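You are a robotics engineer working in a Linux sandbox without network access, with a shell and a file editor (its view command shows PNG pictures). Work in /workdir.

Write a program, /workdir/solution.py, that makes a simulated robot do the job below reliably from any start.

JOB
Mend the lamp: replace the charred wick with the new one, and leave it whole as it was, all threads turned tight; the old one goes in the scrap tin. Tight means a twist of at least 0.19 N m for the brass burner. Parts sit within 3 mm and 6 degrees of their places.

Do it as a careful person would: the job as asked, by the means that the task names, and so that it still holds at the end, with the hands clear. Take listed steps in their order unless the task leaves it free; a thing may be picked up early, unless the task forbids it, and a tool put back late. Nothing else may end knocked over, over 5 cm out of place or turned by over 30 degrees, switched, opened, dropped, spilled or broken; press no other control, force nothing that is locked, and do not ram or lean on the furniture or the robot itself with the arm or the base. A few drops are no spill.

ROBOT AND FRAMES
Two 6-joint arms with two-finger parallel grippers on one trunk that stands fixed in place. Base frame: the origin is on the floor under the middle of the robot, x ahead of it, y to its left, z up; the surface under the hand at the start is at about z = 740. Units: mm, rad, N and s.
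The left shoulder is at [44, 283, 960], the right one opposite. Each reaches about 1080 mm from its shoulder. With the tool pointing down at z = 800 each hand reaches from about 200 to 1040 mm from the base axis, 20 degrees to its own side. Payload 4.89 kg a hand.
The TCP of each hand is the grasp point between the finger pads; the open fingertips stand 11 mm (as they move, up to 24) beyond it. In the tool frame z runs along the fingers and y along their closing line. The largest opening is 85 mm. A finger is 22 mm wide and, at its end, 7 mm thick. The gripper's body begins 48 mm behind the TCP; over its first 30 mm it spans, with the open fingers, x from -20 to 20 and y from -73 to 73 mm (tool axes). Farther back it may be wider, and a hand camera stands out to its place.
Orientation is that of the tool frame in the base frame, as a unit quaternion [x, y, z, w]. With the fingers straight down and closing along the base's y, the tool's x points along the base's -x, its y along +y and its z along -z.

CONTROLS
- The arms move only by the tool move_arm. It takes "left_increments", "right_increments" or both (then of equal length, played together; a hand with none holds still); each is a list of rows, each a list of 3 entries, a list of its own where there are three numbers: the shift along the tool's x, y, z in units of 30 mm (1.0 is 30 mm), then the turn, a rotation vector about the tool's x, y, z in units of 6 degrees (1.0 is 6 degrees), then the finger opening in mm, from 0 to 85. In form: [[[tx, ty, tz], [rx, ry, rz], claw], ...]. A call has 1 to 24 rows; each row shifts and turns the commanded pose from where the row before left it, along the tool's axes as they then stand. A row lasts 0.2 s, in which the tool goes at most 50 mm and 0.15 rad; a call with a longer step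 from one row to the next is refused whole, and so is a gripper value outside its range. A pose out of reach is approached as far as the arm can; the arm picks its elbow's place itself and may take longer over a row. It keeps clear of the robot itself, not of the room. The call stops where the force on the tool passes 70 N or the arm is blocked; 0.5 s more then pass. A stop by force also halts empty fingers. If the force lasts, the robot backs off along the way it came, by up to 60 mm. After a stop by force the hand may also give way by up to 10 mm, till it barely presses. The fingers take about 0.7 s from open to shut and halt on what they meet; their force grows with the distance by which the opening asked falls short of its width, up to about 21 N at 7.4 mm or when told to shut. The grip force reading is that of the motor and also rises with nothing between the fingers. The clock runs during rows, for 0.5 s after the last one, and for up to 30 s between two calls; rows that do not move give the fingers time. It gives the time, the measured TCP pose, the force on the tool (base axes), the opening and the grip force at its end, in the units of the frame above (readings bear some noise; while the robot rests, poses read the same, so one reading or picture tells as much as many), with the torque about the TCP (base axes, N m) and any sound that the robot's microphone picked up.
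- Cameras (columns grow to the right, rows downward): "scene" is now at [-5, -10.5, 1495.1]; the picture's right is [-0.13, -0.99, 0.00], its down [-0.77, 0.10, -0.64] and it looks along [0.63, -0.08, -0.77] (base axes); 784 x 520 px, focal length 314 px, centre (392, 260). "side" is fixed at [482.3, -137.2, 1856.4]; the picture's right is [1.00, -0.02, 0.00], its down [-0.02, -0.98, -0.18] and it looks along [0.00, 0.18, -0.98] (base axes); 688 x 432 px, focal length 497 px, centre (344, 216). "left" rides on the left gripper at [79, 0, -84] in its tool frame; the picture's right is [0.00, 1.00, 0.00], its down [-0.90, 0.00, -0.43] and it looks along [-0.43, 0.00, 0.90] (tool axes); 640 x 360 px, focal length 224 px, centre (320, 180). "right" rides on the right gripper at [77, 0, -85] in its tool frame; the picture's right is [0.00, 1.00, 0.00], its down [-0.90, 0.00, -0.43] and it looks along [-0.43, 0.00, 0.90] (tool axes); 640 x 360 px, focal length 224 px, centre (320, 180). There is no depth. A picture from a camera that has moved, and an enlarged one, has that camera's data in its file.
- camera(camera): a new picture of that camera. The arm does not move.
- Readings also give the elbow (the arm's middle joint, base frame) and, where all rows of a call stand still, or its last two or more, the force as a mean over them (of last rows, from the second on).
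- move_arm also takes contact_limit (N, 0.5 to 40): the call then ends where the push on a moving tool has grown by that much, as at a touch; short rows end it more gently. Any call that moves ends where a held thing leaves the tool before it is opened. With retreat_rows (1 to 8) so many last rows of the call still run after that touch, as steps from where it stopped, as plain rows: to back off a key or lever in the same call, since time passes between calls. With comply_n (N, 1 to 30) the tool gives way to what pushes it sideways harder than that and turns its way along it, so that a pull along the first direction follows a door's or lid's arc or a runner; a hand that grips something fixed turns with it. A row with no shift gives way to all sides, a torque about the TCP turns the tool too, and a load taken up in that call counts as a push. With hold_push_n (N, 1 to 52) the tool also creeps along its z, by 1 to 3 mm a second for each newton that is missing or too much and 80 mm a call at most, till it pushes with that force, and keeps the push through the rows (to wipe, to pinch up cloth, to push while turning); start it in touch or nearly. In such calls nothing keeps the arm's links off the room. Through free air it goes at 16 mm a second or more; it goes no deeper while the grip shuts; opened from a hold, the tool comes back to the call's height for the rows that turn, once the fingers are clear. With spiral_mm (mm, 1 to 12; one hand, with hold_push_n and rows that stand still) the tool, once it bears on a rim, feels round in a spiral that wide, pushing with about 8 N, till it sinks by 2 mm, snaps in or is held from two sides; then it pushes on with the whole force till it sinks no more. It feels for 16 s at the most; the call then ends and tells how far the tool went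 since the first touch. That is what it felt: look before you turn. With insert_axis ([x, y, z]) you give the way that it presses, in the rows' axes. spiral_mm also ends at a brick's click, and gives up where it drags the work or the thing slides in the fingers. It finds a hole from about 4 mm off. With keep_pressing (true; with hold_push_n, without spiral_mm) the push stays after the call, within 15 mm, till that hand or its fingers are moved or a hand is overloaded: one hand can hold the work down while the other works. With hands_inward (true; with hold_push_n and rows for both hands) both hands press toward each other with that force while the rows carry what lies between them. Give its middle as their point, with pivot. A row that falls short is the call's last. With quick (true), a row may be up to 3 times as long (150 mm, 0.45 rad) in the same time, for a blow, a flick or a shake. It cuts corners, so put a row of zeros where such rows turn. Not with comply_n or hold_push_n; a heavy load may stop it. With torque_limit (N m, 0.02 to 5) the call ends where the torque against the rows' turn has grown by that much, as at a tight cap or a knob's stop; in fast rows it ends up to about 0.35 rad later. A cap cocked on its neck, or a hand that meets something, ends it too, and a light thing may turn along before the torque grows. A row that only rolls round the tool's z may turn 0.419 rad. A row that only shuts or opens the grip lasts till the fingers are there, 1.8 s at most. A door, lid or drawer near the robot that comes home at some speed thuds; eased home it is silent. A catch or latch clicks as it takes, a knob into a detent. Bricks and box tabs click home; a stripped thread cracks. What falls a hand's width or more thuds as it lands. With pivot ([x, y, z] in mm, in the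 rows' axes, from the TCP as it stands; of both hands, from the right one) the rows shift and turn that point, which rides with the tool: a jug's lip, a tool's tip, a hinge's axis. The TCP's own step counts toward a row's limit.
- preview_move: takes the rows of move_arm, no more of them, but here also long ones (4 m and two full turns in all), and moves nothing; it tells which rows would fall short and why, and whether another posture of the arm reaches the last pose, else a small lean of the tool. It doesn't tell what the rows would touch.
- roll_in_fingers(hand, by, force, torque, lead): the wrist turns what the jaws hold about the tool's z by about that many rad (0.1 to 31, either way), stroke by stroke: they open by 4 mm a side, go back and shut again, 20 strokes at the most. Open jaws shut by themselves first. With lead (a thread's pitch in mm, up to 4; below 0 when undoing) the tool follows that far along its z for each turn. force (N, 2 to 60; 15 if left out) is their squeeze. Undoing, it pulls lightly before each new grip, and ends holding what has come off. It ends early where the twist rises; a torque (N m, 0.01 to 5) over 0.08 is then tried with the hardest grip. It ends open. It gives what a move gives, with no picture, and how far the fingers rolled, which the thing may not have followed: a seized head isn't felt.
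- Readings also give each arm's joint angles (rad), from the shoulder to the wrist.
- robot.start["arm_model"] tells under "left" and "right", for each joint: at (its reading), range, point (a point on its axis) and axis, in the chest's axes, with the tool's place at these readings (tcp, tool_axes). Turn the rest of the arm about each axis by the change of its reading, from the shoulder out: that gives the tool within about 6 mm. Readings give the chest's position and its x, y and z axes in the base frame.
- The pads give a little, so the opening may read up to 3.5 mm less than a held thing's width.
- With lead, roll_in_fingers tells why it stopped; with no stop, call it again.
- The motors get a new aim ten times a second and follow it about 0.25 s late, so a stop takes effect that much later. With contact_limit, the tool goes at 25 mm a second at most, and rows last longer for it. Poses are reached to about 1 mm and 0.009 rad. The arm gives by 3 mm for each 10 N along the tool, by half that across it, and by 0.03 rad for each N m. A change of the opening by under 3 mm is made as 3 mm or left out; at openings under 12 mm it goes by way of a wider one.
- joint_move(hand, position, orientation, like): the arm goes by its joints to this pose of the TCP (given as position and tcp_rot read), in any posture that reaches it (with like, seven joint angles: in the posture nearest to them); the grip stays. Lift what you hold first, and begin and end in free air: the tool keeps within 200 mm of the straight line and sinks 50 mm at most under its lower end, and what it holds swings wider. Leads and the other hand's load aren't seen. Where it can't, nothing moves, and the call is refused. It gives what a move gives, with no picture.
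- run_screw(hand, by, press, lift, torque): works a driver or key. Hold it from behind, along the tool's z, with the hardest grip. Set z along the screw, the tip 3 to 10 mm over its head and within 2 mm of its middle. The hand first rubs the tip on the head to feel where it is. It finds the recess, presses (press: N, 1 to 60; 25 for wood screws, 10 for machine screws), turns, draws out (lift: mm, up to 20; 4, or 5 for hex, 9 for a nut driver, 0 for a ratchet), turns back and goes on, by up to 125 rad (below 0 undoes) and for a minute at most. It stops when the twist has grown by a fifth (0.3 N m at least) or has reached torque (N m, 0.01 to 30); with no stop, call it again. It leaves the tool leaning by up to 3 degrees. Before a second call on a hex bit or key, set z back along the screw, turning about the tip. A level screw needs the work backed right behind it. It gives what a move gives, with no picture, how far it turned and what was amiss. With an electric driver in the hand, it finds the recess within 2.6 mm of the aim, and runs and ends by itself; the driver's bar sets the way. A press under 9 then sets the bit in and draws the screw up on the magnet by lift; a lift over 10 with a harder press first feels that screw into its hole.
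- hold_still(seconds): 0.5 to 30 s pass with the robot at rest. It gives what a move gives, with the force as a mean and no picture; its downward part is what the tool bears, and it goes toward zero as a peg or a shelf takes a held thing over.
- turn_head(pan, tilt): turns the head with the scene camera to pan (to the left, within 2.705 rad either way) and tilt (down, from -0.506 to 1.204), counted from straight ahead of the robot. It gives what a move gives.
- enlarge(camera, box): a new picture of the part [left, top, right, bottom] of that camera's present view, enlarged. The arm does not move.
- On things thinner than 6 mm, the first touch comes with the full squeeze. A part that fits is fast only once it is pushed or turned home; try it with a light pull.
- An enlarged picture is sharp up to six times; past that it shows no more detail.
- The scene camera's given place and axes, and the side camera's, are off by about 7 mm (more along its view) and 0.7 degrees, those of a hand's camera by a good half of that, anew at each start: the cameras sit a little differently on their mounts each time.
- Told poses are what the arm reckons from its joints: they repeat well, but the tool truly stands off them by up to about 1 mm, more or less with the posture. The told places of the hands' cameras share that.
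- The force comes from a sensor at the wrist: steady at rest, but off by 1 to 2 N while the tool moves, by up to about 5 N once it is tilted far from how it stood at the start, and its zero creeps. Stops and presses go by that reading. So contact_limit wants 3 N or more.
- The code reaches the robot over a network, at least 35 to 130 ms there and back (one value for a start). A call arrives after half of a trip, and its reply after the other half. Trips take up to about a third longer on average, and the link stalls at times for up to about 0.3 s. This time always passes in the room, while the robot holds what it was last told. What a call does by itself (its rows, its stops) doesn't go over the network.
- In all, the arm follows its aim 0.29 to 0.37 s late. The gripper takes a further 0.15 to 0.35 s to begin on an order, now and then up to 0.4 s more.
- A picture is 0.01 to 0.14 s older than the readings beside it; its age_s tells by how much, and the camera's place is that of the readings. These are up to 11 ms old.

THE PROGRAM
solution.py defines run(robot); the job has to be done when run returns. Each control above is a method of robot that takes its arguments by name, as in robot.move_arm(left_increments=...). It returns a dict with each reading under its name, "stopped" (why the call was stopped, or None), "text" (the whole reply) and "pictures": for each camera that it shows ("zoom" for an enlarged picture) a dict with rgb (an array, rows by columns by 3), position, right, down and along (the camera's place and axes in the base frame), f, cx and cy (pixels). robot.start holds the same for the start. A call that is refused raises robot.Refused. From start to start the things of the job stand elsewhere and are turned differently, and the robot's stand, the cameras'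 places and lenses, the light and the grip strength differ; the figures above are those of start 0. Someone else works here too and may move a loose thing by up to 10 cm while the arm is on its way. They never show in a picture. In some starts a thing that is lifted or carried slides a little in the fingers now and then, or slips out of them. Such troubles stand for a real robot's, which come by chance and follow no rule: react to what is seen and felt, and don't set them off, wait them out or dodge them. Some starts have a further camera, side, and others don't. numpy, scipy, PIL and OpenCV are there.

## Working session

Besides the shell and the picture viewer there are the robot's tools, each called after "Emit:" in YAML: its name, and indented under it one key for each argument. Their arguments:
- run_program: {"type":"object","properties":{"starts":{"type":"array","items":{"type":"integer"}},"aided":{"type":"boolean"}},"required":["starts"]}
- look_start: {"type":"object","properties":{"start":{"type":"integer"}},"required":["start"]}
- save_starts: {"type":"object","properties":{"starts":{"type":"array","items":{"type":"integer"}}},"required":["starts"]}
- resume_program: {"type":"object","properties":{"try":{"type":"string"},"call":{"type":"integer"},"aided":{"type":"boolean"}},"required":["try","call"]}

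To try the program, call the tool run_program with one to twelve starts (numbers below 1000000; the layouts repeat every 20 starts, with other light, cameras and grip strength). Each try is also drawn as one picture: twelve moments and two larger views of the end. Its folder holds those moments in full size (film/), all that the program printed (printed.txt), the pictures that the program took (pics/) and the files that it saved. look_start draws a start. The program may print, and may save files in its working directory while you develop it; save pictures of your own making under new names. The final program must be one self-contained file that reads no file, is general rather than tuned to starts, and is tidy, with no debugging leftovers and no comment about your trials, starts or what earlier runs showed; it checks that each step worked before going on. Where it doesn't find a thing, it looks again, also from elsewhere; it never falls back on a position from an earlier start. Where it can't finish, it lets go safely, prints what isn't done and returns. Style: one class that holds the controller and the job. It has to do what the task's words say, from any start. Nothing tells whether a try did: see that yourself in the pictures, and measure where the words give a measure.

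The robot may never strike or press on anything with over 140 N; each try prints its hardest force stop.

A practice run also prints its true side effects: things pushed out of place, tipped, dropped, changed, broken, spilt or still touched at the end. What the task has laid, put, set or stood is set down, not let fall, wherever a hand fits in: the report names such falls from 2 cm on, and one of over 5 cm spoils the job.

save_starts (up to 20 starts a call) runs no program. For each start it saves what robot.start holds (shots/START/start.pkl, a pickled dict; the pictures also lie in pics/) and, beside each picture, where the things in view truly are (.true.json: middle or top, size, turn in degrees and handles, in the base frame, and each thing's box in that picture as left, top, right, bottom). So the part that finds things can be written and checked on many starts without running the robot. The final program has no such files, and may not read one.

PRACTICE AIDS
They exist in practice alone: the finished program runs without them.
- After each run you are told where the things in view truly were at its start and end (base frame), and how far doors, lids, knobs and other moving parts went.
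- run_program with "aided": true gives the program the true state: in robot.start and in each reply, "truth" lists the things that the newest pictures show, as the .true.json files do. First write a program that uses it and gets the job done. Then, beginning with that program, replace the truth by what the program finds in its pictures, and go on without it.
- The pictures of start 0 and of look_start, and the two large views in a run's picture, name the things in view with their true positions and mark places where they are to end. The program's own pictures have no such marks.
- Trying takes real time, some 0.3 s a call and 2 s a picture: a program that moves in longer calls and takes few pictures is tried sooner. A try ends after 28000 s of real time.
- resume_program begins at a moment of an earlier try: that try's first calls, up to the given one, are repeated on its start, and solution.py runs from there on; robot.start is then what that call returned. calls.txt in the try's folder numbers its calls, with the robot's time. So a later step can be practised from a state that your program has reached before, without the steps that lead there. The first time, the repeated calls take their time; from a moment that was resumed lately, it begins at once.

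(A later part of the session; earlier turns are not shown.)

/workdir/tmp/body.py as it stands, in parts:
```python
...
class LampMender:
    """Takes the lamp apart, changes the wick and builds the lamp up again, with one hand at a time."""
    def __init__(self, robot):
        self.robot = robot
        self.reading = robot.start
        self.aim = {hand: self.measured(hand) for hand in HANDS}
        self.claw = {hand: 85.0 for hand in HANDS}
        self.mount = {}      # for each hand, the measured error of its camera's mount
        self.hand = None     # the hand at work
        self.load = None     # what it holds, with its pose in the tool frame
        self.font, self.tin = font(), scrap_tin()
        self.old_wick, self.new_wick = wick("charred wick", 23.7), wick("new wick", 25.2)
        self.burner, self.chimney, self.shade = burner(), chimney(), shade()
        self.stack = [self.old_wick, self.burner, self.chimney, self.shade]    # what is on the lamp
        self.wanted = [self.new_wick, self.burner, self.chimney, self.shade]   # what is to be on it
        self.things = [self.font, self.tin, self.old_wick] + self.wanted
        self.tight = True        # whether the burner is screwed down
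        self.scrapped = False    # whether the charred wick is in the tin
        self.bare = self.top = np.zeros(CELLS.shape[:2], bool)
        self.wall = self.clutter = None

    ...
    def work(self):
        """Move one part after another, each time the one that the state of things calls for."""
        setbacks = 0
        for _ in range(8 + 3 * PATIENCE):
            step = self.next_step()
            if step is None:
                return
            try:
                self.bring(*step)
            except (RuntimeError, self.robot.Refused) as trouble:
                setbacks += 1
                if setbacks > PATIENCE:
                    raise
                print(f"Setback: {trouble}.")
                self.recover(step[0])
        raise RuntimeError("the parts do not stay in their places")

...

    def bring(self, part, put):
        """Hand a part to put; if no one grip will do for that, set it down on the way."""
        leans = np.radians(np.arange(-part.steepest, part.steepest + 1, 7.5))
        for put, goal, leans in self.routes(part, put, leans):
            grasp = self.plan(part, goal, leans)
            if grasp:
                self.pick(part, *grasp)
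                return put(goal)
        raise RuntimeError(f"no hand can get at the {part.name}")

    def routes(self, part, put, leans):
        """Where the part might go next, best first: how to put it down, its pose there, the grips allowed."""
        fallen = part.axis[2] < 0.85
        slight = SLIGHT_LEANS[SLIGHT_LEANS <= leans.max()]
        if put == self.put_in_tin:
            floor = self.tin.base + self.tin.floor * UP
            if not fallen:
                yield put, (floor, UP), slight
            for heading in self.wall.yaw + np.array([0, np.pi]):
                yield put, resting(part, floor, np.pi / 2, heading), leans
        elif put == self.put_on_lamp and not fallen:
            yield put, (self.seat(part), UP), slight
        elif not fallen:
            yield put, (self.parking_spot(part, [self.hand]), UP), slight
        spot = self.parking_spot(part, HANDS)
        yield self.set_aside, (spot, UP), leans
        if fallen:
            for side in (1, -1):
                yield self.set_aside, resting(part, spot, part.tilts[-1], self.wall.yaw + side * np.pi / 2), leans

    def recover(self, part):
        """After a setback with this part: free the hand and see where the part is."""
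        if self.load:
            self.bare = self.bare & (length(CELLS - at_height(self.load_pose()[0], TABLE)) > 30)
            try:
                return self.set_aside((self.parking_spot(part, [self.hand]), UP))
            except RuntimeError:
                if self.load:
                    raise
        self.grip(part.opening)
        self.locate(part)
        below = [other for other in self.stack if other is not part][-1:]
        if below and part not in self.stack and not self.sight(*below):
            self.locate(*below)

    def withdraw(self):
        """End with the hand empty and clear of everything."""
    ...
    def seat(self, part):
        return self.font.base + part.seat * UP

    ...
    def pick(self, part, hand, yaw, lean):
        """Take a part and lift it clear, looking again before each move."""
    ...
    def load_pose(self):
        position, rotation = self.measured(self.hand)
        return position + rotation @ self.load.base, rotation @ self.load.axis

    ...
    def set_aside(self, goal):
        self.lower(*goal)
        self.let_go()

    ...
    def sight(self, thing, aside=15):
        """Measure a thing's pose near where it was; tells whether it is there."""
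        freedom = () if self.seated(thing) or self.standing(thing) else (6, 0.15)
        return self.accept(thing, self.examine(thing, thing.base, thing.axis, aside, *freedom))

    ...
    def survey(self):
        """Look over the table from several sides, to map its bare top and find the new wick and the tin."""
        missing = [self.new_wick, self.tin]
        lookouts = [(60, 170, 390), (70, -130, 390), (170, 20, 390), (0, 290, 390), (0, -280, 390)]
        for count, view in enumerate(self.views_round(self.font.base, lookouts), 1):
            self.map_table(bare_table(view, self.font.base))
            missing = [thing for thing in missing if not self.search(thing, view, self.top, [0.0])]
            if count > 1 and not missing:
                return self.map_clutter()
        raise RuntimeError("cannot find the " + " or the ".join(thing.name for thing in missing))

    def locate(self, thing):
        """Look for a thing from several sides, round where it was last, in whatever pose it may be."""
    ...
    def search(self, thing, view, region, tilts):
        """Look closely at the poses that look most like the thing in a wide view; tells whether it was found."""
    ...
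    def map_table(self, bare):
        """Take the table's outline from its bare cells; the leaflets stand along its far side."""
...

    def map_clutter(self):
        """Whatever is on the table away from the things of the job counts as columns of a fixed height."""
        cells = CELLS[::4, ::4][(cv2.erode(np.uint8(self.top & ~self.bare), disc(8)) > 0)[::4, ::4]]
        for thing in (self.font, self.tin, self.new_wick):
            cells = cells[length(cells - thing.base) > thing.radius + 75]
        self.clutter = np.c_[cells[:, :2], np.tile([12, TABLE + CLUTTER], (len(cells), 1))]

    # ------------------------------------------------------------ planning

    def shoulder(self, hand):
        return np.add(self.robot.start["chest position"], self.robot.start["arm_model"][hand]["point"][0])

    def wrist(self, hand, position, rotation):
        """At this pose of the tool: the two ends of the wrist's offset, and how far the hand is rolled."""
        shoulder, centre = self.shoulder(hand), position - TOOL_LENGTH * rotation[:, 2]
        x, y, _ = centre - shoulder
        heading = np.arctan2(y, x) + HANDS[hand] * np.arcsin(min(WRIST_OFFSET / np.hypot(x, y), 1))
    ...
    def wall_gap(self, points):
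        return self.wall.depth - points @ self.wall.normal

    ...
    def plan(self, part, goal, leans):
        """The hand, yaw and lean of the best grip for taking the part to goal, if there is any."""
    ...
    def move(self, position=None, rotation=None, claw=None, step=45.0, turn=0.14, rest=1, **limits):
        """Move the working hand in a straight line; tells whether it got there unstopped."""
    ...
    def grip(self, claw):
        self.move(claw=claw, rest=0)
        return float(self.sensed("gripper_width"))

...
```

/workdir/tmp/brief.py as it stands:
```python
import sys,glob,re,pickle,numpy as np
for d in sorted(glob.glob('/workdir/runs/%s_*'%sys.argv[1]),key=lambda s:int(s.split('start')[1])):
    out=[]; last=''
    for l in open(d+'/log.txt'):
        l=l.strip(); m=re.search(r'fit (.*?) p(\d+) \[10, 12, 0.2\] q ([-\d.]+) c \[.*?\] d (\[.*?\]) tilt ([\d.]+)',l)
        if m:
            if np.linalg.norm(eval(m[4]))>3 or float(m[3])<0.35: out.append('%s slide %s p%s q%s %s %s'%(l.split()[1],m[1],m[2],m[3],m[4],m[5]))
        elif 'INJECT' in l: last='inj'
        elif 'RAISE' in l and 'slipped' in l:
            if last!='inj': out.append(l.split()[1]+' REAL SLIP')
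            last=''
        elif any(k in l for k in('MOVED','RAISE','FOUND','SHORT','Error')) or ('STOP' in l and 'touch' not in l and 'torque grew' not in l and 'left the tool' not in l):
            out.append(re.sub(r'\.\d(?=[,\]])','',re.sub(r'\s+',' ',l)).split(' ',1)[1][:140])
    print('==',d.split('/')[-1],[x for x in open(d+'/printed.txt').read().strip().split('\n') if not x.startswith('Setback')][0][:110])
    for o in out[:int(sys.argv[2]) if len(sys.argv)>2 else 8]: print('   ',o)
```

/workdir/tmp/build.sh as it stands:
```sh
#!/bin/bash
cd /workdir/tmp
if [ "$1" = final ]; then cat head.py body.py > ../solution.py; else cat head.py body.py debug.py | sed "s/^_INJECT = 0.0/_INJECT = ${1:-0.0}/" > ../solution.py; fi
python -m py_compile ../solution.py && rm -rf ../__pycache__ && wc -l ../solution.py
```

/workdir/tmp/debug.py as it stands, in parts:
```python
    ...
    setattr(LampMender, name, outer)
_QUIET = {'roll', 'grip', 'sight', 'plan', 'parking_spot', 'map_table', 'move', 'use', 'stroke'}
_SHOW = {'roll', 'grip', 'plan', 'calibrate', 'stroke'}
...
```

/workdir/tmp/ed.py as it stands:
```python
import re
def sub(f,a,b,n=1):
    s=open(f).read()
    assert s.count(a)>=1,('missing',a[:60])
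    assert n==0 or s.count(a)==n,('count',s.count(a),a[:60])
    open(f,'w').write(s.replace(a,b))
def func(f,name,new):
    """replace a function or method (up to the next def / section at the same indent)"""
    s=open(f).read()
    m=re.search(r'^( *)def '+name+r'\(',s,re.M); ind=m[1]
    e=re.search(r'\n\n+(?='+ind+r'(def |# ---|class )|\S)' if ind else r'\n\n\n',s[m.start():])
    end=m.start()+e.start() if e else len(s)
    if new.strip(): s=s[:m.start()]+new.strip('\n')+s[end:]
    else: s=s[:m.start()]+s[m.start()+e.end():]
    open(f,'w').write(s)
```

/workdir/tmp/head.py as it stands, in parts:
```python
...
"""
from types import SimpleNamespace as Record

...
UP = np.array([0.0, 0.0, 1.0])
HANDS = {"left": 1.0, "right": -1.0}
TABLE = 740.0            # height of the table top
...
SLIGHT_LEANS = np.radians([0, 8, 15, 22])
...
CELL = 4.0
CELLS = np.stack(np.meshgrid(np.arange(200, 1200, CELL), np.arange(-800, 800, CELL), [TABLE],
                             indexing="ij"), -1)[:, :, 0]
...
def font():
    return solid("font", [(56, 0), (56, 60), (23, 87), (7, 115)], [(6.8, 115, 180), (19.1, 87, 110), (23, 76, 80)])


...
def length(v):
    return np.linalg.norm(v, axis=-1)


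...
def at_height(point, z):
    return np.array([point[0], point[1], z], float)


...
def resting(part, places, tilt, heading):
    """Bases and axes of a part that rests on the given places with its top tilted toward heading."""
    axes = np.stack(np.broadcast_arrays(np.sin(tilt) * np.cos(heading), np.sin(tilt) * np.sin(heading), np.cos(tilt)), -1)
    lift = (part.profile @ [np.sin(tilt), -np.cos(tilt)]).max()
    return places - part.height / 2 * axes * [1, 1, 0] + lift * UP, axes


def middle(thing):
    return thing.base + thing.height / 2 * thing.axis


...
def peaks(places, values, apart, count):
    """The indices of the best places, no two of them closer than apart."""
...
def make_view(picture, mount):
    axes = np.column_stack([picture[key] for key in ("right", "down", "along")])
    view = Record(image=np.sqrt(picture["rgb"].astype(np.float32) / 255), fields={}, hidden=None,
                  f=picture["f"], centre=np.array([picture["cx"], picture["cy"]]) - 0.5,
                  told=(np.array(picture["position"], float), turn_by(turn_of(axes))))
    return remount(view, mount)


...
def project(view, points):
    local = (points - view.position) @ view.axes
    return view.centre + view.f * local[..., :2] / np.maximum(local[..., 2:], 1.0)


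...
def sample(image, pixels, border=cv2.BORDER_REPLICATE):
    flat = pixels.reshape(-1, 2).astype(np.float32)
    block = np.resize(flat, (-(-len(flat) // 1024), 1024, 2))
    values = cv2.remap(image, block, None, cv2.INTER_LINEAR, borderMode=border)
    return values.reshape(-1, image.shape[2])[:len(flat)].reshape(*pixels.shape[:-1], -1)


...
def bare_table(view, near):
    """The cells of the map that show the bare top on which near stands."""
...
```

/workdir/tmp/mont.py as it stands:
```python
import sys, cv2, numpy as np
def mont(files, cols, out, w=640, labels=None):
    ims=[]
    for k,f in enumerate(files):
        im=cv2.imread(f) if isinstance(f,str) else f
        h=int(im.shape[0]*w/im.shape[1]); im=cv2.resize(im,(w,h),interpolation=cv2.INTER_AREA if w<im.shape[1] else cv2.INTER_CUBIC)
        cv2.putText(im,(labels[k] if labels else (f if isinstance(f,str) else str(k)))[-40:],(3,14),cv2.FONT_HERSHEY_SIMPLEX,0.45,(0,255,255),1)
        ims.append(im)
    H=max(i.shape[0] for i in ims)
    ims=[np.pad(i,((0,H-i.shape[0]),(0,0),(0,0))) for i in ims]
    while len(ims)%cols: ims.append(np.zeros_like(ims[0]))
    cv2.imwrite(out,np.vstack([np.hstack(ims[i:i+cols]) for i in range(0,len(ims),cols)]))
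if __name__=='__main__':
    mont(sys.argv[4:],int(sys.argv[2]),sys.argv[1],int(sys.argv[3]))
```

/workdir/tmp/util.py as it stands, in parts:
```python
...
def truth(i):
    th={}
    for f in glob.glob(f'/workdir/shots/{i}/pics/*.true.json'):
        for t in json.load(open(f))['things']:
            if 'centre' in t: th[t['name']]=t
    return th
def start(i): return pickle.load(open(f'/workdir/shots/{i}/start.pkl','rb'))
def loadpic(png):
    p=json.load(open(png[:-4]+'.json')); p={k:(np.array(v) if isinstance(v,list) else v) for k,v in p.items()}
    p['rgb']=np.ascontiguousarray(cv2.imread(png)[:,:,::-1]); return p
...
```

```bash
cd /workdir; python tmp/brief.py 017 7; grep -A22 "left the tool" runs/017_start1/log.txt | cut -c1-190; grep "wall\|plan\|lower" runs/017_start7/log.txt | head -9 | cut -c1-170
```

```text
== 017_start1 The lamp is mended.
    c208 REAL SLIP
    c213 FOUND shade [671, 428, 792] axis [0, 0, 1] truth [671, 428, 792] 0 stack 3
    c217 FOUND chimney [754, 272, 896] axis [0, 0, 1] truth [755, 271, 896] 0 stack 3
== 017_start4 The lamp is mended.
== 017_start5 The lamp is mended.
    c29 slide shade p14 q0.61 [-0.1, 0.3, -6.1] 0.23
    c111 MOVED wick [739, 355, 755] -> [747, 437, 755] tilt 0 since c110
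    c112 RAISE the new wick is not where it was
    c117 FOUND new wick [747, 437, 755] axis [0, 0, 1] truth [747, 437, 755] 0 stack 0
== 017_start7 Stopped: no hand can get at the burner. Not done: the new wick is not fitted; the burner is not fitted; the ch
    c50 RAISE no hand can get at the burner
    c54 FOUND burner [827, 86, 842] axis [0, 0, 1] truth [828, 86, 842] 0 stack 2
    c54 RAISE no hand can get at the burner
    c58 FOUND burner [827, 86, 842] axis [0, 0, 1] truth [828, 86, 842] 0 stack 2
    c58 RAISE no hand can get at the burner
    c62 FOUND burner [827, 86, 842] axis [0, 0, 1] truth [828, 86, 842] 0 stack 2
    c62 RAISE no hand can get at the burner
== 017_start13 The lamp is mended.
== 017_start16 The lamp is mended.
    c129 MOVED brass burner [640, -403, 764] -> [692, -408, 764] tilt 0 since c128
    c130 RAISE the burner is not where it was
    c135 FOUND burner [692, -408, 764] axis [0, 0, 1] truth [692, -408, 764] 0 stack 1
 360.4 c208    STOP row 6 (left hand): the held thing left the tool; the commanded pose is now the measured one [654.8, 429.7, 905.6] F [0.2, -0.1, 0.2] Tz -0.02 w 3.2
 360.4 c208   RAISE the shade slipped out of the fingers
 360.4 c208 > recover shade
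 362.4 c209   < grip 80 = 80.8
 362.4 c209 > locate shade
 365.0 c213    fit shade p58 [10] q 0.83 c [671.0, 428.9, 792.5] d [-0.18, -0.39, 0.0] tilt 0.0 ERR [-0.03, 0.87, 0.5] ttilt 0
 365.0 c213   FOUND shade [671.0, 428.9, 792.5] axis [0.0, 0.0, 1.0] truth [671.0, 428.0, 792.0] 0 stack 3
 365.0 c214    fit chimney p59 [15] q 0.32 c [754.0, 271.9, 896.0] d [-0.07, -0.36, 0.0] tilt 0.0 ERR [-0.98, 0.87, 0.0] ttilt 0
 365.0 c214 > locate chimney
 374.1 c217    fit chimney p61 [18, 14, 0.3] q 0.68 c [754.5, 272.0, 896.4] d [-1.8, 1.1, -11.6] tilt 0.5 ERR [-0.5, 1.0, 0.4] ttilt 0
 374.1 c217   FOUND chimney [754.0, 272.3, 896.0] axis [0.0, 0.0, 1.0] truth [755.0, 271.0, 896.0] 0 stack 3
 374.1 c217 > bring shade put_on_lamp
 374.1 c217   < plan shade [[755.7, 271.2, 838.0], [0.0, 0.0, 1.0]] = ['left', 0.0, 0.0]
 374.1 c217 > pick shade left 0.0 0.0
 390.8 c220    fit shade p62 [15] q 0.84 c [671.2, 428.4, 792.5] d [0.18, -0.47, 0.0] tilt 0.0 ERR [0.16, 0.4, 0.5] ttilt 0
 394.8 c222    fit shade p63 [8] q 0.51 c [671.3, 428.3, 792.5] d [0.17, -0.13, 0.0] tilt 0.0 ERR [0.32, 0.27, 0.5] ttilt 0
 397.3 c223   < grip 0 = 53.2
 397.3 c224    fit shade p64 [8] q 0.47 c [671.1, 428.6, 792.5] d [-0.22, 0.29, 0.0] tilt 0.0 ERR [0.11, 0.56, -0.5] ttilt 0
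 404.4 c227    fit burner p65 [15] q 0.54 c [754.6, 271.6, 842.5] d [-1.2, 0.3, 0.0] tilt 0.0 ERR [-0.4, 1.6, -0.5] ttilt 0
 404.4 c227 > lower [754.6, 271.6, 838.0] [0.0, 0.0, 1.0] 123.0
 408.8 c229 > check_load
 408.8 c230    fit shade p66 [10, 12, 0.2] q 0.54 c [753.6, 271.8, 1024.2] d [-0.7, 0.2, -2.8] tilt 0.37 ERR [0.61, 0.85, 0.16] ttilt 0
 418.2 c233    STOP row 8 (left hand): touch; the commanded pose now lies on the row's line, as far along as the tool got [755.7, 271.5, 944.9] F [0.7, 0.2, 0.6] Tz 0.01 w 52.0
  24.5 c15      wall 45.0 777.82
  29.2 c19      wall 45.0 777.82
  29.2 c19   < plan shade [[684.0, 204.0, 740.0], [0.0, 0.0, 1.0]] = ['left', 0.79, 0.14]
  41.6 c26 > lower [684.0, 204.0, 740.0] [0.0, 0.0, 1.0]
  53.0 c34   < plan chimney [[608.0, 120.0, 740.0], [0.0, 0.0, 1.0]] = ['left', 0.79, 0.0]
  65.3 c42 > lower [608.0, 120.0, 740.0] [0.0, 0.0, 1.0]
  76.6 c50   < plan burner [[1036.0, -48.0, 740.0], [0.0, 0.0, 1.0]] [0.0] = None
  76.6 c50   < plan burner [[940.0, -256.0, 740.0], [0.0, 0.0, 1.0]] [0.0] = None
  80.6 c54   < plan burner [[1036.0, -48.0, 740.0], [0.0, 0.0, 1.0]] [0.0] = None
```

```bash
cd /workdir/tmp; cat > t12.py <<'E'
from util import *
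import sys
src=open('head.py').read()+open('body.py').read(); exec(src)
def load(run,i):
    m=LampMender(Record(start=start(i%20),Refused=Exception)); T=truth(i%20)
    log=open(run+'/log.txt').read()
    import re
    mt=re.search(r'mount (\[.*?\]) (\[.*?\])',log); mount=np.r_[eval(mt[1]),np.radians(eval(mt[2]))]
    fs=[f for f in sorted(glob.glob(run+'/pics/*.png')) if ('left' in f or 'right' in f) and '000_' not in f][:2]
    m.hand='left' if 'left' in fs[0] else 'right'; m.mount[m.hand]=mount
    for t in [m.font]+m.stack: t.base=at_height(T['oil lamp font']['centre'],740.+t.seat)
    m.tin.base=at_height(T['scrap tin']['centre'],740); m.new_wick.base=at_height(T['wick']['centre'],740)
    for f in fs: m.map_table(bare_table(make_view(loadpic(f),mount),m.font.base))
    m.map_clutter(); return m,fs
def show(m,fs,extra=[]):
    v=make_view(loadpic(fs[0]),m.mount[m.hand])
    im=(sample(v.image,project(v,CELLS),cv2.BORDER_CONSTANT)[...,::-1]**2*255).astype(np.uint8).copy()
    im[m.bare]=im[m.bare]*0.7+np.array([0,70,0])
    im=cv2.resize(im,None,fx=2,fy=2)
    px=lambda p:(int((p[1]+800)/2),int((p[0]-200)/2))
    for c in m.clutter: cv2.circle(im,px(c),2,(255,0,255),-1)
    for t in m.things: cv2.circle(im,px(t.base),int(t.radius/2),(0,0,255),1)
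    for h in HANDS: cv2.circle(im,px(m.shoulder(h)),450,(255,255,0),1)
    return im[::-1,::-1][30:440,70:730].copy()
if __name__=='__main__':
    ims=[]
    for run,i in (('017',7),('017',13),('015',2),('017',16)):
        m,fs=load('/workdir/runs/%s_start%d'%(run,i),i)
        for part in (m.shade,m.chimney,m.burner):
            r=None
            for put,goal,ls in m.routes(part,m.set_aside,np.radians(np.arange(-part.steepest, part.steepest + 1, 7.5))):
                r=m.plan(part,goal,ls)
                if r: break
            print(i,part.name,goal[0],r and (r[0],np.round(r[1:],2)))
            m.stack.remove(part); part.base=goal[0]
        ims.append(show(m,fs))
    mont(ims,2,'m.png',660)
E
python t12.py
```

```text
Traceback (most recent call last):
  File "/workdir/tmp/t12.py", line 28, in <module>
    m,fs=load('/workdir/runs/%s_start%d'%(run,i),i)
         ~~~~^^^^^^^^^^^^^^^^^^^^^^^^^^^^^^^^^^^^^^
  File "/workdir/tmp/t12.py", line 12, in load
    m.tin.base=at_height(T['scrap tin']['centre'],740); m.new_wick.base=at_height(T['wick']['centre'],740)
                         ~^^^^^^^^^^^^^
KeyError: 'scrap tin'
```

View /workdir/tmp/m.png

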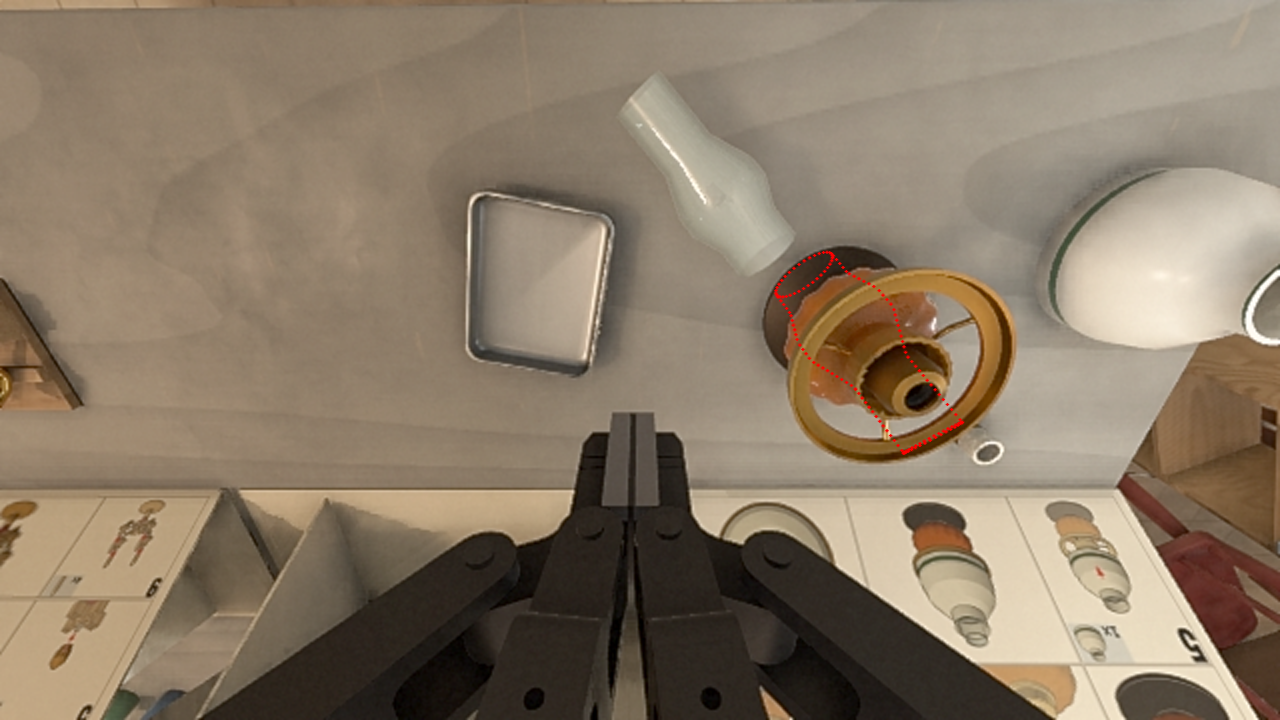

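```bash
cd /workdir/tmp; python - <<'E'
from ed import *
sub('t12.py',"m.tin.base=at_height(T['scrap tin']['centre'],740); m.new_wick.base=at_height(T['wick']['centre'],740)","""F=pk(run+'/fits.pkl'); first=lambda n:[f['found']['base'] for f in F if f['name']==n and f['found']['quality']>0.4]
    m.tin.base=first('tin')[0] if first('tin') else np.array(eval(re.search(r' tin (\\[.*?\\])',log)[1])); m.new_wick.base=first('new wick')[0]""")
E
python t12.py
```

```text
7 shade [668. 180. 740.] ('left', array([0.79, 0.14]))
7 chimney [708. 292. 740.] ('left', array([0.79, 0.  ]))
7 burner [ 940. -256.  740.] None
13 shade [656. 236. 740.] ('left', array([0., 0.]))
13 chimney [620. -92. 740.] ('left', array([0., 0.]))
13 burner [820. 324. 740.] ('left', array([0., 0.]))
2 shade [644. -76. 740.] ('left', array([0.79, 0.  ]))
2 chimney [584. 232. 740.] ('left', array([0.79, 0.  ]))
2 burner [532.  20. 740.] ('left', array([0.79, 0.  ]))
16 shade [644.  32. 740.] ('right', array([0., 0.]))
16 chimney [ 836. -416.  740.] ('right', array([0., 0.]))
16 burner [ 640. -404.  740.] ('right', array([0., 0.]))
```

View /workdir/tmp/m.png

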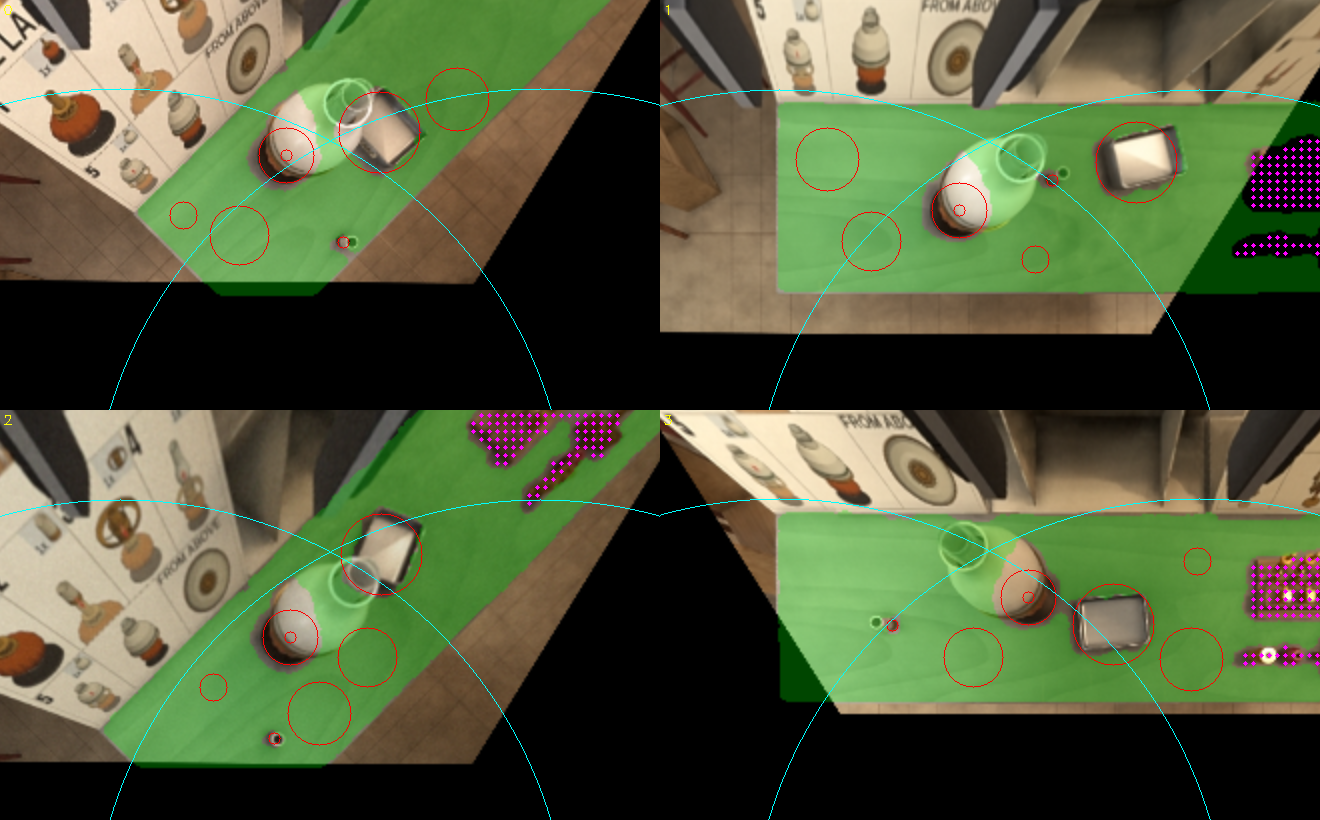

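```bash
cd /workdir/tmp; python - <<'E'
from ed import *
f='body.py'
func(f,'parking_spot','''
    def parking_spots(self, part, hands):
        """Bare places for the part, best first, that leave room for the parts still to come off the lamp."""
        edge = cv2.distanceTransform(np.uint8(self.bare), cv2.DIST_L2, 5)[::2, ::2] * CELL
        reach = np.max([length((CELLS[::2, ::2] - self.shoulder(hand))[..., :2]) for hand in hands], 0)
        usable = (edge > 20) & (reach < 880)
        places, edge, reach = CELLS[::2, ::2][usable], edge[usable], reach[usable]
        way = (places - self.font.base)[:, :2]

        def options(parts, taken):
            size = parts[0].radius
            cost = 0.15 * length(way) + 2 * np.maximum(0, 35 + size - edge) + np.maximum(0, reach - 790) \\
                + np.maximum(0, 70 + size - self.wall_gap(places)) + np.where(edge > size + 10, 0, np.inf)
            for centre, radius in taken:
                offset = (centre - self.font.base)[:2]
                gap = length(way - offset) - radius - size
                cost += np.where(gap > 20, np.maximum(0, 125 - min(radius, size) - gap) ** 2 / 50, np.inf)
                if length(offset) > 1:
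                    # It is better not to carry the part over other things.
                    share = np.clip(way @ offset / np.maximum(length(way) ** 2, 1), 0, 1)
                    cost += 0.5 * np.maximum(0, radius + size - length(share[:, None] * way - offset))
            for k in peaks(places, -cost, 50, 12 if len(parts) > 1 else 4):
                later = options(parts[1:], taken + [(places[k], size)]) if len(parts) > 1 else [(0, None)]
                yield cost[k] + min((total for total, _ in later), default=1e4), places[k]

        taken = [(middle(thing), thing.radius + thing.height / 2 * length(thing.axis[:2]))
                 for thing in self.things if thing is not part and thing not in self.stack]
        coming = [other for other in self.stack[:0:-1] if other is not part and self.old_wick in self.stack]
        return [place for _, place in sorted(options([part] + coming, taken), key=lambda option: option[0])[:4]]
''')
func(f,'bring','''
    def bring(self, part, put):
        """Hand a part to put; if no one grip will do for that, set it down on the way."""
        for put, goal, leans in self.routes(part, put):
            grasp = self.plan(part, goal, leans)
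            if grasp:
                self.pick(part, *grasp)
                return put(goal)
        raise RuntimeError(f"no hand can get at the {part.name}")
''')
func(f,'routes','''
    def routes(self, part, put):
        """Where the part might go next, best first: how to put it down, its pose there, the grips allowed."""
        fallen = part.axis[2] < 0.85
        leans = np.radians(np.arange(-part.steepest, part.steepest + 1, 7.5))
        slight = SLIGHT_LEANS[SLIGHT_LEANS <= leans.max()]
        if put == self.put_in_tin:
            floor = self.tin.base + self.tin.floor * UP
            yield (put, resting(part, floor, np.pi / 2, self.wall.yaw), leans) if fallen else (put, (floor, UP), slight)
        elif put == self.put_on_lamp and not fallen:
            yield put, (self.seat(part), UP), slight
        spots = self.parking_spots(part, [self.hand]) if fallen or put == self.set_aside else []
        spots += self.parking_spots(part, HANDS)
        for spot in spots:
            yield self.set_aside, (spot, UP), leans if fallen else slight
        for spot in spots if fallen else []:
            for side in (1, -1):
                yield self.set_aside, resting(part, spot, part.tilts[-1], self.wall.yaw + side * np.pi / 2), leans
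''')
func(f,'recover','''
    def recover(self, part):
        """After a setback with this part: free the hand and see where the part is."""
        if self.load:
            self.bare = self.bare & (length(CELLS - at_height(self.load_pose()[0], TABLE)) > 30)
        for spot in self.parking_spots(part, [self.hand]):
            if self.load:
                with suppress(RuntimeError):
                    return self.set_aside((spot, UP))
        if self.load:
            raise RuntimeError(f"there is no place to set the {part.name} down")
        self.grip(part.opening)
        self.locate(part)
        if self.stack and part not in self.stack and not self.sight(self.stack[-1]):
            self.locate(self.stack[-1])
''')
sub(f,'''        try:
            if self.load:
                self.move(at_height(self.aim[self.hand][0], TABLE + 20), step=5, rest=0, contact_limit=4)
        except RuntimeError:
            self.load = None
''','''        if self.load:
            with suppress(RuntimeError):
                self.move(at_height(self.aim[self.hand][0], TABLE + 20), step=5, rest=0, contact_limit=4)
''')
sub(f,"if count > 1 and not missing:","if count > 2 and not missing:")
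sub(f,"[(60, 170, 390), (70, -130, 390), (170, 20, 390),","[(60, 170, 390), (70, -130, 390), (200, 40, 390),")
sub('head.py','from types import','from contextlib import suppress\nfrom types import')
sub('t12.py',",np.radians(np.arange(-part.steepest, part.steepest + 1, 7.5))):","):")
sub('t12.py',"            r=None\n","            r=None; import time; t0=time.time()\n")
sub('t12.py',"np.round(r[1:],2)))","np.round(r[1:],2)),round(time.time()-t0,1))")
sub('debug.py',"'parking_spot', ","")
E
python t12.py
```

```text
7 shade [712. 232. 740.] ('left', array([0.79, 0.14])) 0.2
7 chimney [728. -64. 740.] ('left', array([0.79, 0.  ])) 0.1
7 burner [640. 104. 740.] ('left', array([0.79, 0.  ])) 0.0
13 shade [800. 328. 740.] ('left', array([0., 0.])) 0.5
13 chimney [624. -88. 740.] ('left', array([0., 0.])) 0.2
13 burner [656. 232. 740.] ('left', array([0., 0.])) 0.1
2 shade [520. 272. 740.] ('left', array([0.79, 0.  ])) 0.5
2 chimney [536.  -8. 740.] ('left', array([0.79, 0.  ])) 0.2
2 burner [664. -88. 740.] ('left', array([0.79, 0.  ])) 0.1
16 shade [648.  40. 740.] ('right', array([0., 0.])) 0.6
16 chimney [ 616. -112.  740.] ('right', array([0., 0.])) 0.3
16 burner [ 800. -416.  740.] ('right', array([0., 0.])) 0.1
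```

View /workdir/tmp/m.png

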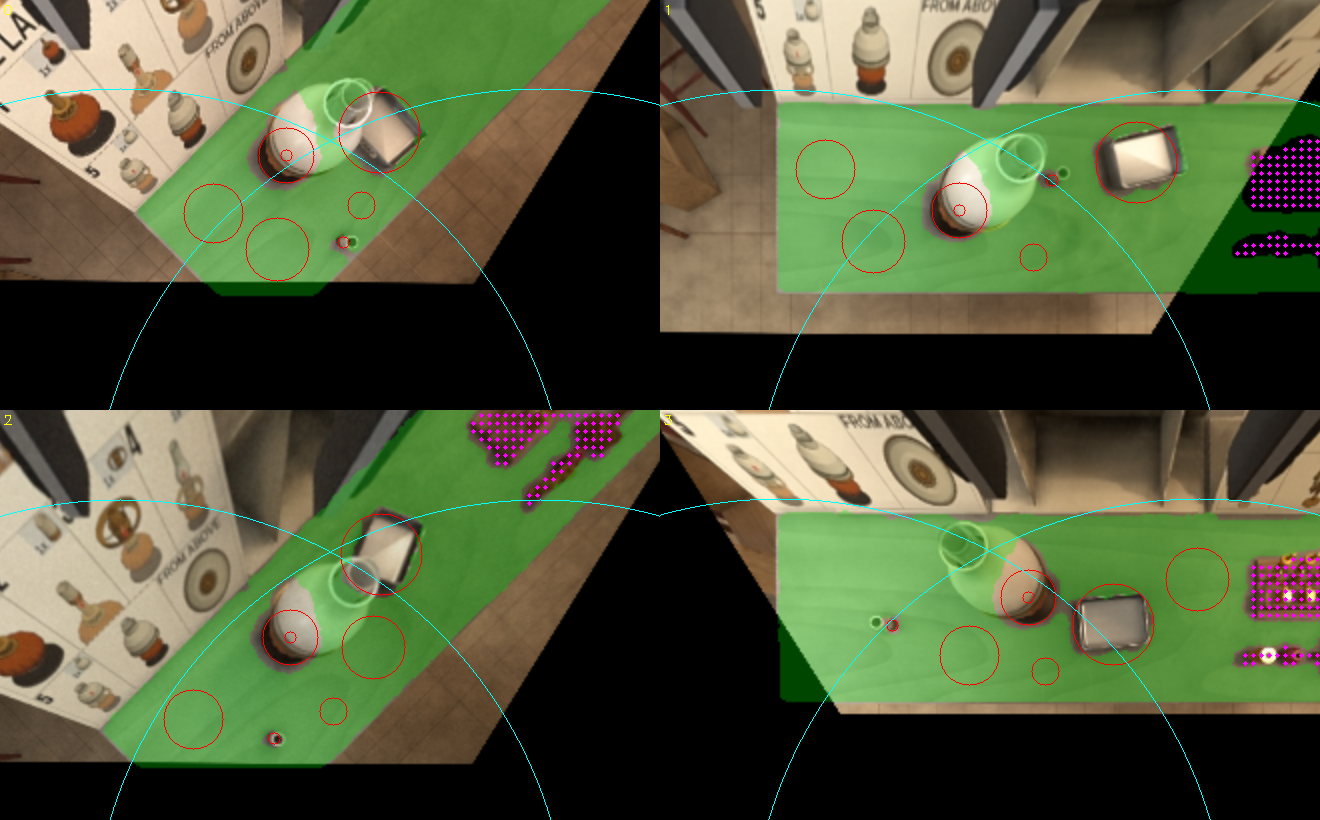

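```bash
cd /workdir/tmp; python - <<'E'
from ed import *
f='body.py'
func(f,'bring','''
    def bring(self, part, put):
        """Hand a part to put; if no grip will do for that, set it down on the way or move what hems it in."""
        neighbours = [other for other in self.wanted if other is not part and other not in self.stack
                      and length(middle(other) - middle(part)) < other.radius + 150]
        neighbours.sort(key=lambda other: length(middle(other) - middle(part)) - other.radius)
        for thing, purpose in [(part, put)] + [(other, self.set_aside) for other in neighbours]:
            if thing is not part:
                self.rule_out(thing.base)
            for way, goal, leans in self.routes(thing, purpose):
                grasp = self.plan(thing, goal, leans)
                if grasp:
                    self.moving = thing
                    self.pick(thing, *grasp)
                    return way(goal)
        raise RuntimeError(f"no hand can get at the {part.name}")
''')
sub(f,'''            try:
                self.bring(*step)
''','''            try:
                self.moving = step[0]
                self.bring(*step)
''')
sub(f,"self.recover(step[0])","self.recover(self.moving)")
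sub(f,'''        self.load = None     # what it holds, with its pose in the tool frame
''','''        self.moving = None   # the part that it is busy with
        self.load = None     # what it holds, with its pose in the tool frame
''')
sub(f,"            self.bare = self.bare & (length(CELLS - at_height(self.load_pose()[0], TABLE)) > 30)\n","            self.rule_out(self.load_pose()[0])\n")
sub(f,'''    # ------------------------------------------------------------ planning
''','''    def rule_out(self, place):
        """Set nothing down at this place any more."""
        self.bare = self.bare & (length(CELLS - at_height(place, TABLE)) > 15)

    # ------------------------------------------------------------ planning
''')
E
./build.sh 0.5
```

```text
1304 ../solution.py
```

Emit:
run_program:
  starts: [6,7,8,9,10,11]
  aided: true

```text
start 6: the program ran to its end; ended at 409 s after 259 calls; force stops 0; side effects: cb stem tipped; cb stem was pushed out of place; ol wick old was dropped, not set down; picture: runs/018_start6/film.png
truly, at the start (base frame, mm): oil lamp font middle [576.0, 54.0, 797.0], turned -112.0 degrees; wick middle [685.0, 230.0, 755.0], turned -82.0 degrees; glass chimney middle [576.0, 54.0, 896.0], turned -112.0 degrees; milk glass shade middle [576.0, 54.0, 890.0], turned -112.0 degrees; brass burner middle [576.0, 54.0, 842.0], turned -112.0 degrees; scrap tin top [550.0, -133.0, 744.0], turned -39.0 degrees; scrap tin middle [550.0, -133.0, 751.0], turned -39.0 degrees
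truly, at the end (base frame, mm): oil lamp font middle [576.0, 54.0, 797.0], turned -111.0 degrees; wick middle [550.0, -134.0, 759.0], turned -81.0 degrees; glass chimney middle [704.0, -30.0, 805.0], turned -112.0 degrees; milk glass shade middle [497.0, -303.0, 792.0], turned -113.0 degrees; brass burner middle [502.0, 232.0, 764.0], turned 57.0 degrees; charred wick middle [566.0, -48.0, 752.0], turned 179.0 degrees; scrap tin top [550.0, -133.0, 744.0], turned -39.0 degrees; tree leaflet middle [876.0, -269.0, 873.0], turned 90.0 degrees; brass stem middle [644.0, -270.0, 754.0], turned -11.0 degrees; scrap tin middle [550.0, -133.0, 751.0], turned -39.0 degrees
Setback: the burner slipped out of the fingers.
Setback: the charred wick slipped out of the fingers.
Setback: no hand can get at the charred wick.
Setback: the new wick is not where it was.
Setback: no hand can get at the new wick.
Setback: no hand can get at the new wick.
Setback: no hand can get at the new wick.
Setback: the new wick is not where it was.
Setback: no hand can get at the new wick.
Setback: no hand can get at the new wick.
Setback: the arm was stopped on its way.
Stopped: there is no place to set the new wick down. Not done: the new wick is not fitted; the burner is not fitted; the chimney is not fitted; the shade is not fitted.
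real 717 s, cpu 127 s, robot 409 s, pics 127, calls 259

start 7: the program ran to its end; ended at 585 s after 330 calls; force stops 0; side effects: none; picture: runs/018_start7/film.png
truly, at the start (base frame, mm): oil lamp font middle [828.0, 86.0, 797.0], turned -40.0 degrees; wick middle [656.0, -28.0, 755.0], turned 109.0 degrees; glass chimney middle [828.0, 86.0, 896.0], turned -40.0 degrees; milk glass shade middle [828.0, 86.0, 890.0], turned -40.0 degrees; brass burner middle [828.0, 86.0, 842.0], turned -40.0 degrees; scrap tin top [877.0, -103.0, 744.0], turned -138.0 degrees
truly, at the end (base frame, mm): oil lamp font middle [827.0, 86.0, 797.0], turned -40.0 degrees; wick middle [827.0, 86.0, 842.0], turned 117.0 degrees; glass chimney middle [827.0, 86.0, 896.0], turned -35.0 degrees; milk glass shade middle [827.0, 86.0, 891.0], turned -7.0 degrees; brass burner middle [827.0, 86.0, 843.0], turned 101.0 degrees; charred wick middle [876.0, -103.0, 759.0], turned -39.0 degrees; scrap tin top [877.0, -103.0, 744.0], turned -138.0 degrees; lamp leaflet middle [930.0, 306.0, 873.0], turned -45.0 degrees; scrap tin middle [877.0, -103.0, 751.0], turned -138.0 degrees
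Setback: the burner slipped out of the fingers.
Setback: the new wick is not where it was.
Setback: the new wick slipped out of the fingers.
Setback: the chimney slipped out of the fingers.
Setback: the chimney slipped out of the fingers.
Setback: no hand can get at the chimney.
Setback: the shade slipped out of the fingers.
Setback: the shade slipped out of the fingers.
The lamp is mended.
real 963 s, cpu 128 s, robot 585 s, pics 125, calls 330

start 8: the program ran to its end; ended at 465 s after 276 calls; force stops 0; side effects: none; picture: runs/018_start8/film.png
truly, at the start (base frame, mm): oil lamp font middle [617.0, 83.0, 797.0], turned -78.0 degrees; wick middle [671.0, 252.0, 755.0], turned -3.0 degrees; glass chimney middle [617.0, 83.0, 896.0], turned -78.0 degrees; milk glass shade middle [617.0, 83.0, 890.0], turned -78.0 degrees; brass burner middle [617.0, 83.0, 842.0], turned -78.0 degrees; scrap tin top [632.0, -183.0, 744.0], turned -61.0 degrees; scrap tin middle [632.0, -183.0, 751.0], turned -61.0 degrees; lamp leaflet middle [924.0, 309.0, 873.0], turned -90.0 degrees; brass stem middle [545.0, -430.0, 762.0], turned -90.0 degrees
truly, at the end (base frame, mm): oil lamp font middle [616.0, 83.0, 797.0], turned -78.0 degrees; wick middle [617.0, 83.0, 842.0], turned -15.0 degrees; glass chimney middle [616.0, 83.0, 896.0], turned -68.0 degrees; milk glass shade middle [616.0, 84.0, 891.0], turned -76.0 degrees; brass burner middle [616.0, 83.0, 843.0], turned 109.0 degrees; charred wick middle [631.0, -182.0, 759.0], turned -74.0 degrees; scrap tin top [632.0, -183.0, 744.0], turned -61.0 degrees; brass stem middle [545.0, -430.0, 762.0], turned -90.0 degrees; ruby bead middle [545.0, -497.0, 754.0], turned -90.0 degrees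; scrap tin middle [632.0, -183.0, 751.0], turned -61.0 degrees; brass hub middle [545.0, -585.0, 754.0], turned -90.0 degrees
Setback: the shade slipped out of the fingers.
Setback: the chimney slipped out of the fingers.
Setback: the chimney slipped out of the fingers.
Setback: the burner slipped out of the fingers.
Setback: the burner slipped out of the fingers.
Setback: the charred wick slipped out of the fingers.
Setback: the new wick slipped out of the fingers.
Setback: the chimney slipped out of the fingers.
The lamp is mended.
real 789 s, cpu 86 s, robot 465 s, pics 90, calls 276

start 9: the program ran to its end; ended at 455 s after 296 calls; force stops 0; side effects: ol wick old was dropped, not set down; picture: runs/018_start9/film.png
truly, at the start (base frame, mm): oil lamp font middle [764.0, 244.0, 797.0], turned -69.0 degrees; wick middle [628.0, 380.0, 755.0], turned 3.0 degrees; glass chimney middle [764.0, 244.0, 896.0], turned -69.0 degrees; milk glass shade middle [764.0, 244.0, 890.0], turned -69.0 degrees; brass burner middle [764.0, 244.0, 842.0], turned -69.0 degrees; scrap tin top [686.0, -160.0, 744.0], turned -57.0 degrees; scrap tin middle [686.0, -160.0, 751.0], turned -57.0 degrees
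truly, at the end (base frame, mm): oil lamp font middle [764.0, 245.0, 797.0], turned -69.0 degrees; wick middle [628.0, 380.0, 755.0], turned 3.0 degrees; glass chimney middle [615.0, 167.0, 805.0], turned -69.0 degrees; milk glass shade middle [767.0, 72.0, 792.0], turned -72.0 degrees; brass burner middle [794.0, 403.0, 764.0], turned -90.0 degrees; charred wick middle [728.0, -58.0, 752.0], turned 164.0 degrees; scrap tin top [686.0, -160.0, 744.0], turned -57.0 degrees; scrap tin middle [686.0, -160.0, 751.0], turned -57.0 degrees; brass stem middle [645.0, -380.0, 762.0], turned -90.0 degrees; scrolled arm middle [783.0, -407.0, 781.0], turned 0.0 degrees; ruby bead middle [645.0, -447.0, 754.0], turned -90.0 degrees; scrolled arm middle [783.0, -449.0, 781.0], turned 0.0 degrees; scrolled arm middle [783.0, -491.0, 781.0], turned 0.0 degrees; slotted rail middle [777.0, -470.0, 757.0], turned -90.0 degrees
Setback: the shade slipped out of the fingers.
Setback: the shade slipped out of the fingers.
Setback: the burner slipped out of the fingers.
Setback: the burner slipped out of the fingers.
Setback: the charred wick slipped out of the fingers.
Setback: the charred wick is not where it was.
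Setback: the charred wick is not where it was.
Setback: the charred wick is not where it was.
Setback: the charred wick is not where it was.
Setback: the charred wick is not where it was.
Setback: no hand can get at the charred wick.
Setback: the charred wick slipped out of the fingers.
Stopped: no hand can get at the charred wick. Not done: the new wick is not fitted; the burner is not fitted; the chimney is not fitted; the shade is not fitted; the charred wick is not in the tin.
real 760 s, cpu 136 s, robot 455 s, pics 146, calls 296

start 10: the program ran to its end; ended at 381 s after 136 calls; force stops 0; side effects: none; picture: runs/018_start10/film.png
truly, at the start (base frame, mm): oil lamp font middle [715.0, 189.0, 797.0], turned -70.0 degrees; wick middle [689.0, 61.0, 755.0], turned -179.0 degrees; glass chimney middle [715.0, 189.0, 896.0], turned -70.0 degrees; milk glass shade middle [715.0, 189.0, 890.0], turned -70.0 degrees; brass burner middle [715.0, 189.0, 842.0], turned -70.0 degrees; scrap tin top [753.0, -177.0, 744.0], turned -81.0 degrees; scrap tin middle [753.0, -177.0, 751.0], turned -81.0 degrees
truly, at the end (base frame, mm): oil lamp font middle [716.0, 189.0, 797.0], turned -70.0 degrees; wick middle [689.0, 61.0, 755.0], turned -179.0 degrees; glass chimney middle [716.0, 189.0, 896.0], turned -73.0 degrees; milk glass shade middle [813.0, 372.0, 788.0], turned -133.0 degrees; brass burner middle [716.0, 189.0, 842.0], turned -70.0 degrees; charred wick middle [716.0, 188.0, 842.0], turned -71.0 degrees; scrap tin top [753.0, -177.0, 744.0], turned -81.0 degrees; lamp leaflet middle [974.0, 259.0, 873.0], turned -90.0 degrees; brass stem middle [595.0, -480.0, 762.0], turned -90.0 degrees; ruby bead middle [595.0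, -547.0, 754.0], turned -90.0 degrees
Setback: the shade slipped out of the fingers.
Setback: the shade slipped out of the fingers.
Setback: no hand can get at the shade.
Setback: no hand can get at the shade.
Setback: no hand can get at the shade.
Setback: no hand can get at the shade.
Setback: no hand can get at the shade.
Setback: no hand can get at the shade.
Setback: no hand can get at the shade.
Setback: no hand can get at the shade.
Setback: no hand can get at the shade.
Setback: no hand can get at the shade.
Stopped: no hand can get at the shade. Not done: the new wick is not fitted; the burner is not fitted; the chimney is not fitted; the shade is not fitted; the charred wick is not in the tin.
real 708 s, cpu 256 s, robot 381 s, pics 76, calls 136

start 11: the program ran to its end; ended at 386 s after 266 calls; force stops 0; side effects: none; picture: runs/018_start11/film.png
truly, at the start (base frame, mm): oil lamp font middle [644.0, 59.0, 797.0], turned -127.0 degrees; wick middle [651.0, 282.0, 755.0], turned -124.0 degrees; glass chimney middle [644.0, 59.0, 896.0], turned -127.0 degrees; milk glass shade middle [644.0, 59.0, 890.0], turned -127.0 degrees; brass burner middle [644.0, 59.0, 842.0], turned -127.0 degrees; scrap tin top [626.0, -322.0, 744.0], turned -102.0 degrees; scrap tin middle [626.0, -322.0, 751.0], turned -102.0 degrees
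truly, at the end (base frame, mm): oil lamp font middle [645.0, 59.0, 797.0], turned -122.0 degrees; wick middle [645.0, 59.0, 842.0], turned -131.0 degrees; glass chimney middle [560.0, 192.0, 805.0], turned -127.0 degrees; milk glass shade middle [776.0, 176.0, 792.0], turned -127.0 degrees; brass burner middle [634.0, -155.0, 767.0], turned -55.0 degrees; charred wick middle [620.0, -322.0, 756.0], turned 91.0 degrees; scrap tin top [626.0, -322.0, 744.0], turned -102.0 degrees; lamp leaflet middle [964.0, 212.0, 873.0], turned -90.0 degrees; brass stem middle [595.0, -530.0, 762.0], turned -90.0 degrees
Setback: the charred wick slipped out of the fingers.
Setback: the charred wick is not where it was.
Setback: the new wick slipped out of the fingers.
Setback: the burner slipped out of the fingers.
Setback: the burner is not where it was.
Setback: the burner is not where it was.
Setback: the burner is not where it was.
Setback: the burner is not where it was.
Setback: the burner is not where it was.
Setback: the burner is not where it was.
Setback: the burner is not where it was.
Setback: the burner is not where it was.
Stopped: the burner is not where it was. Not done: the burner is not fitted; the chimney is not fitted; the shade is not fitted.
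real 657 s, cpu 95 s, robot 386 s, pics 126, calls 266
```

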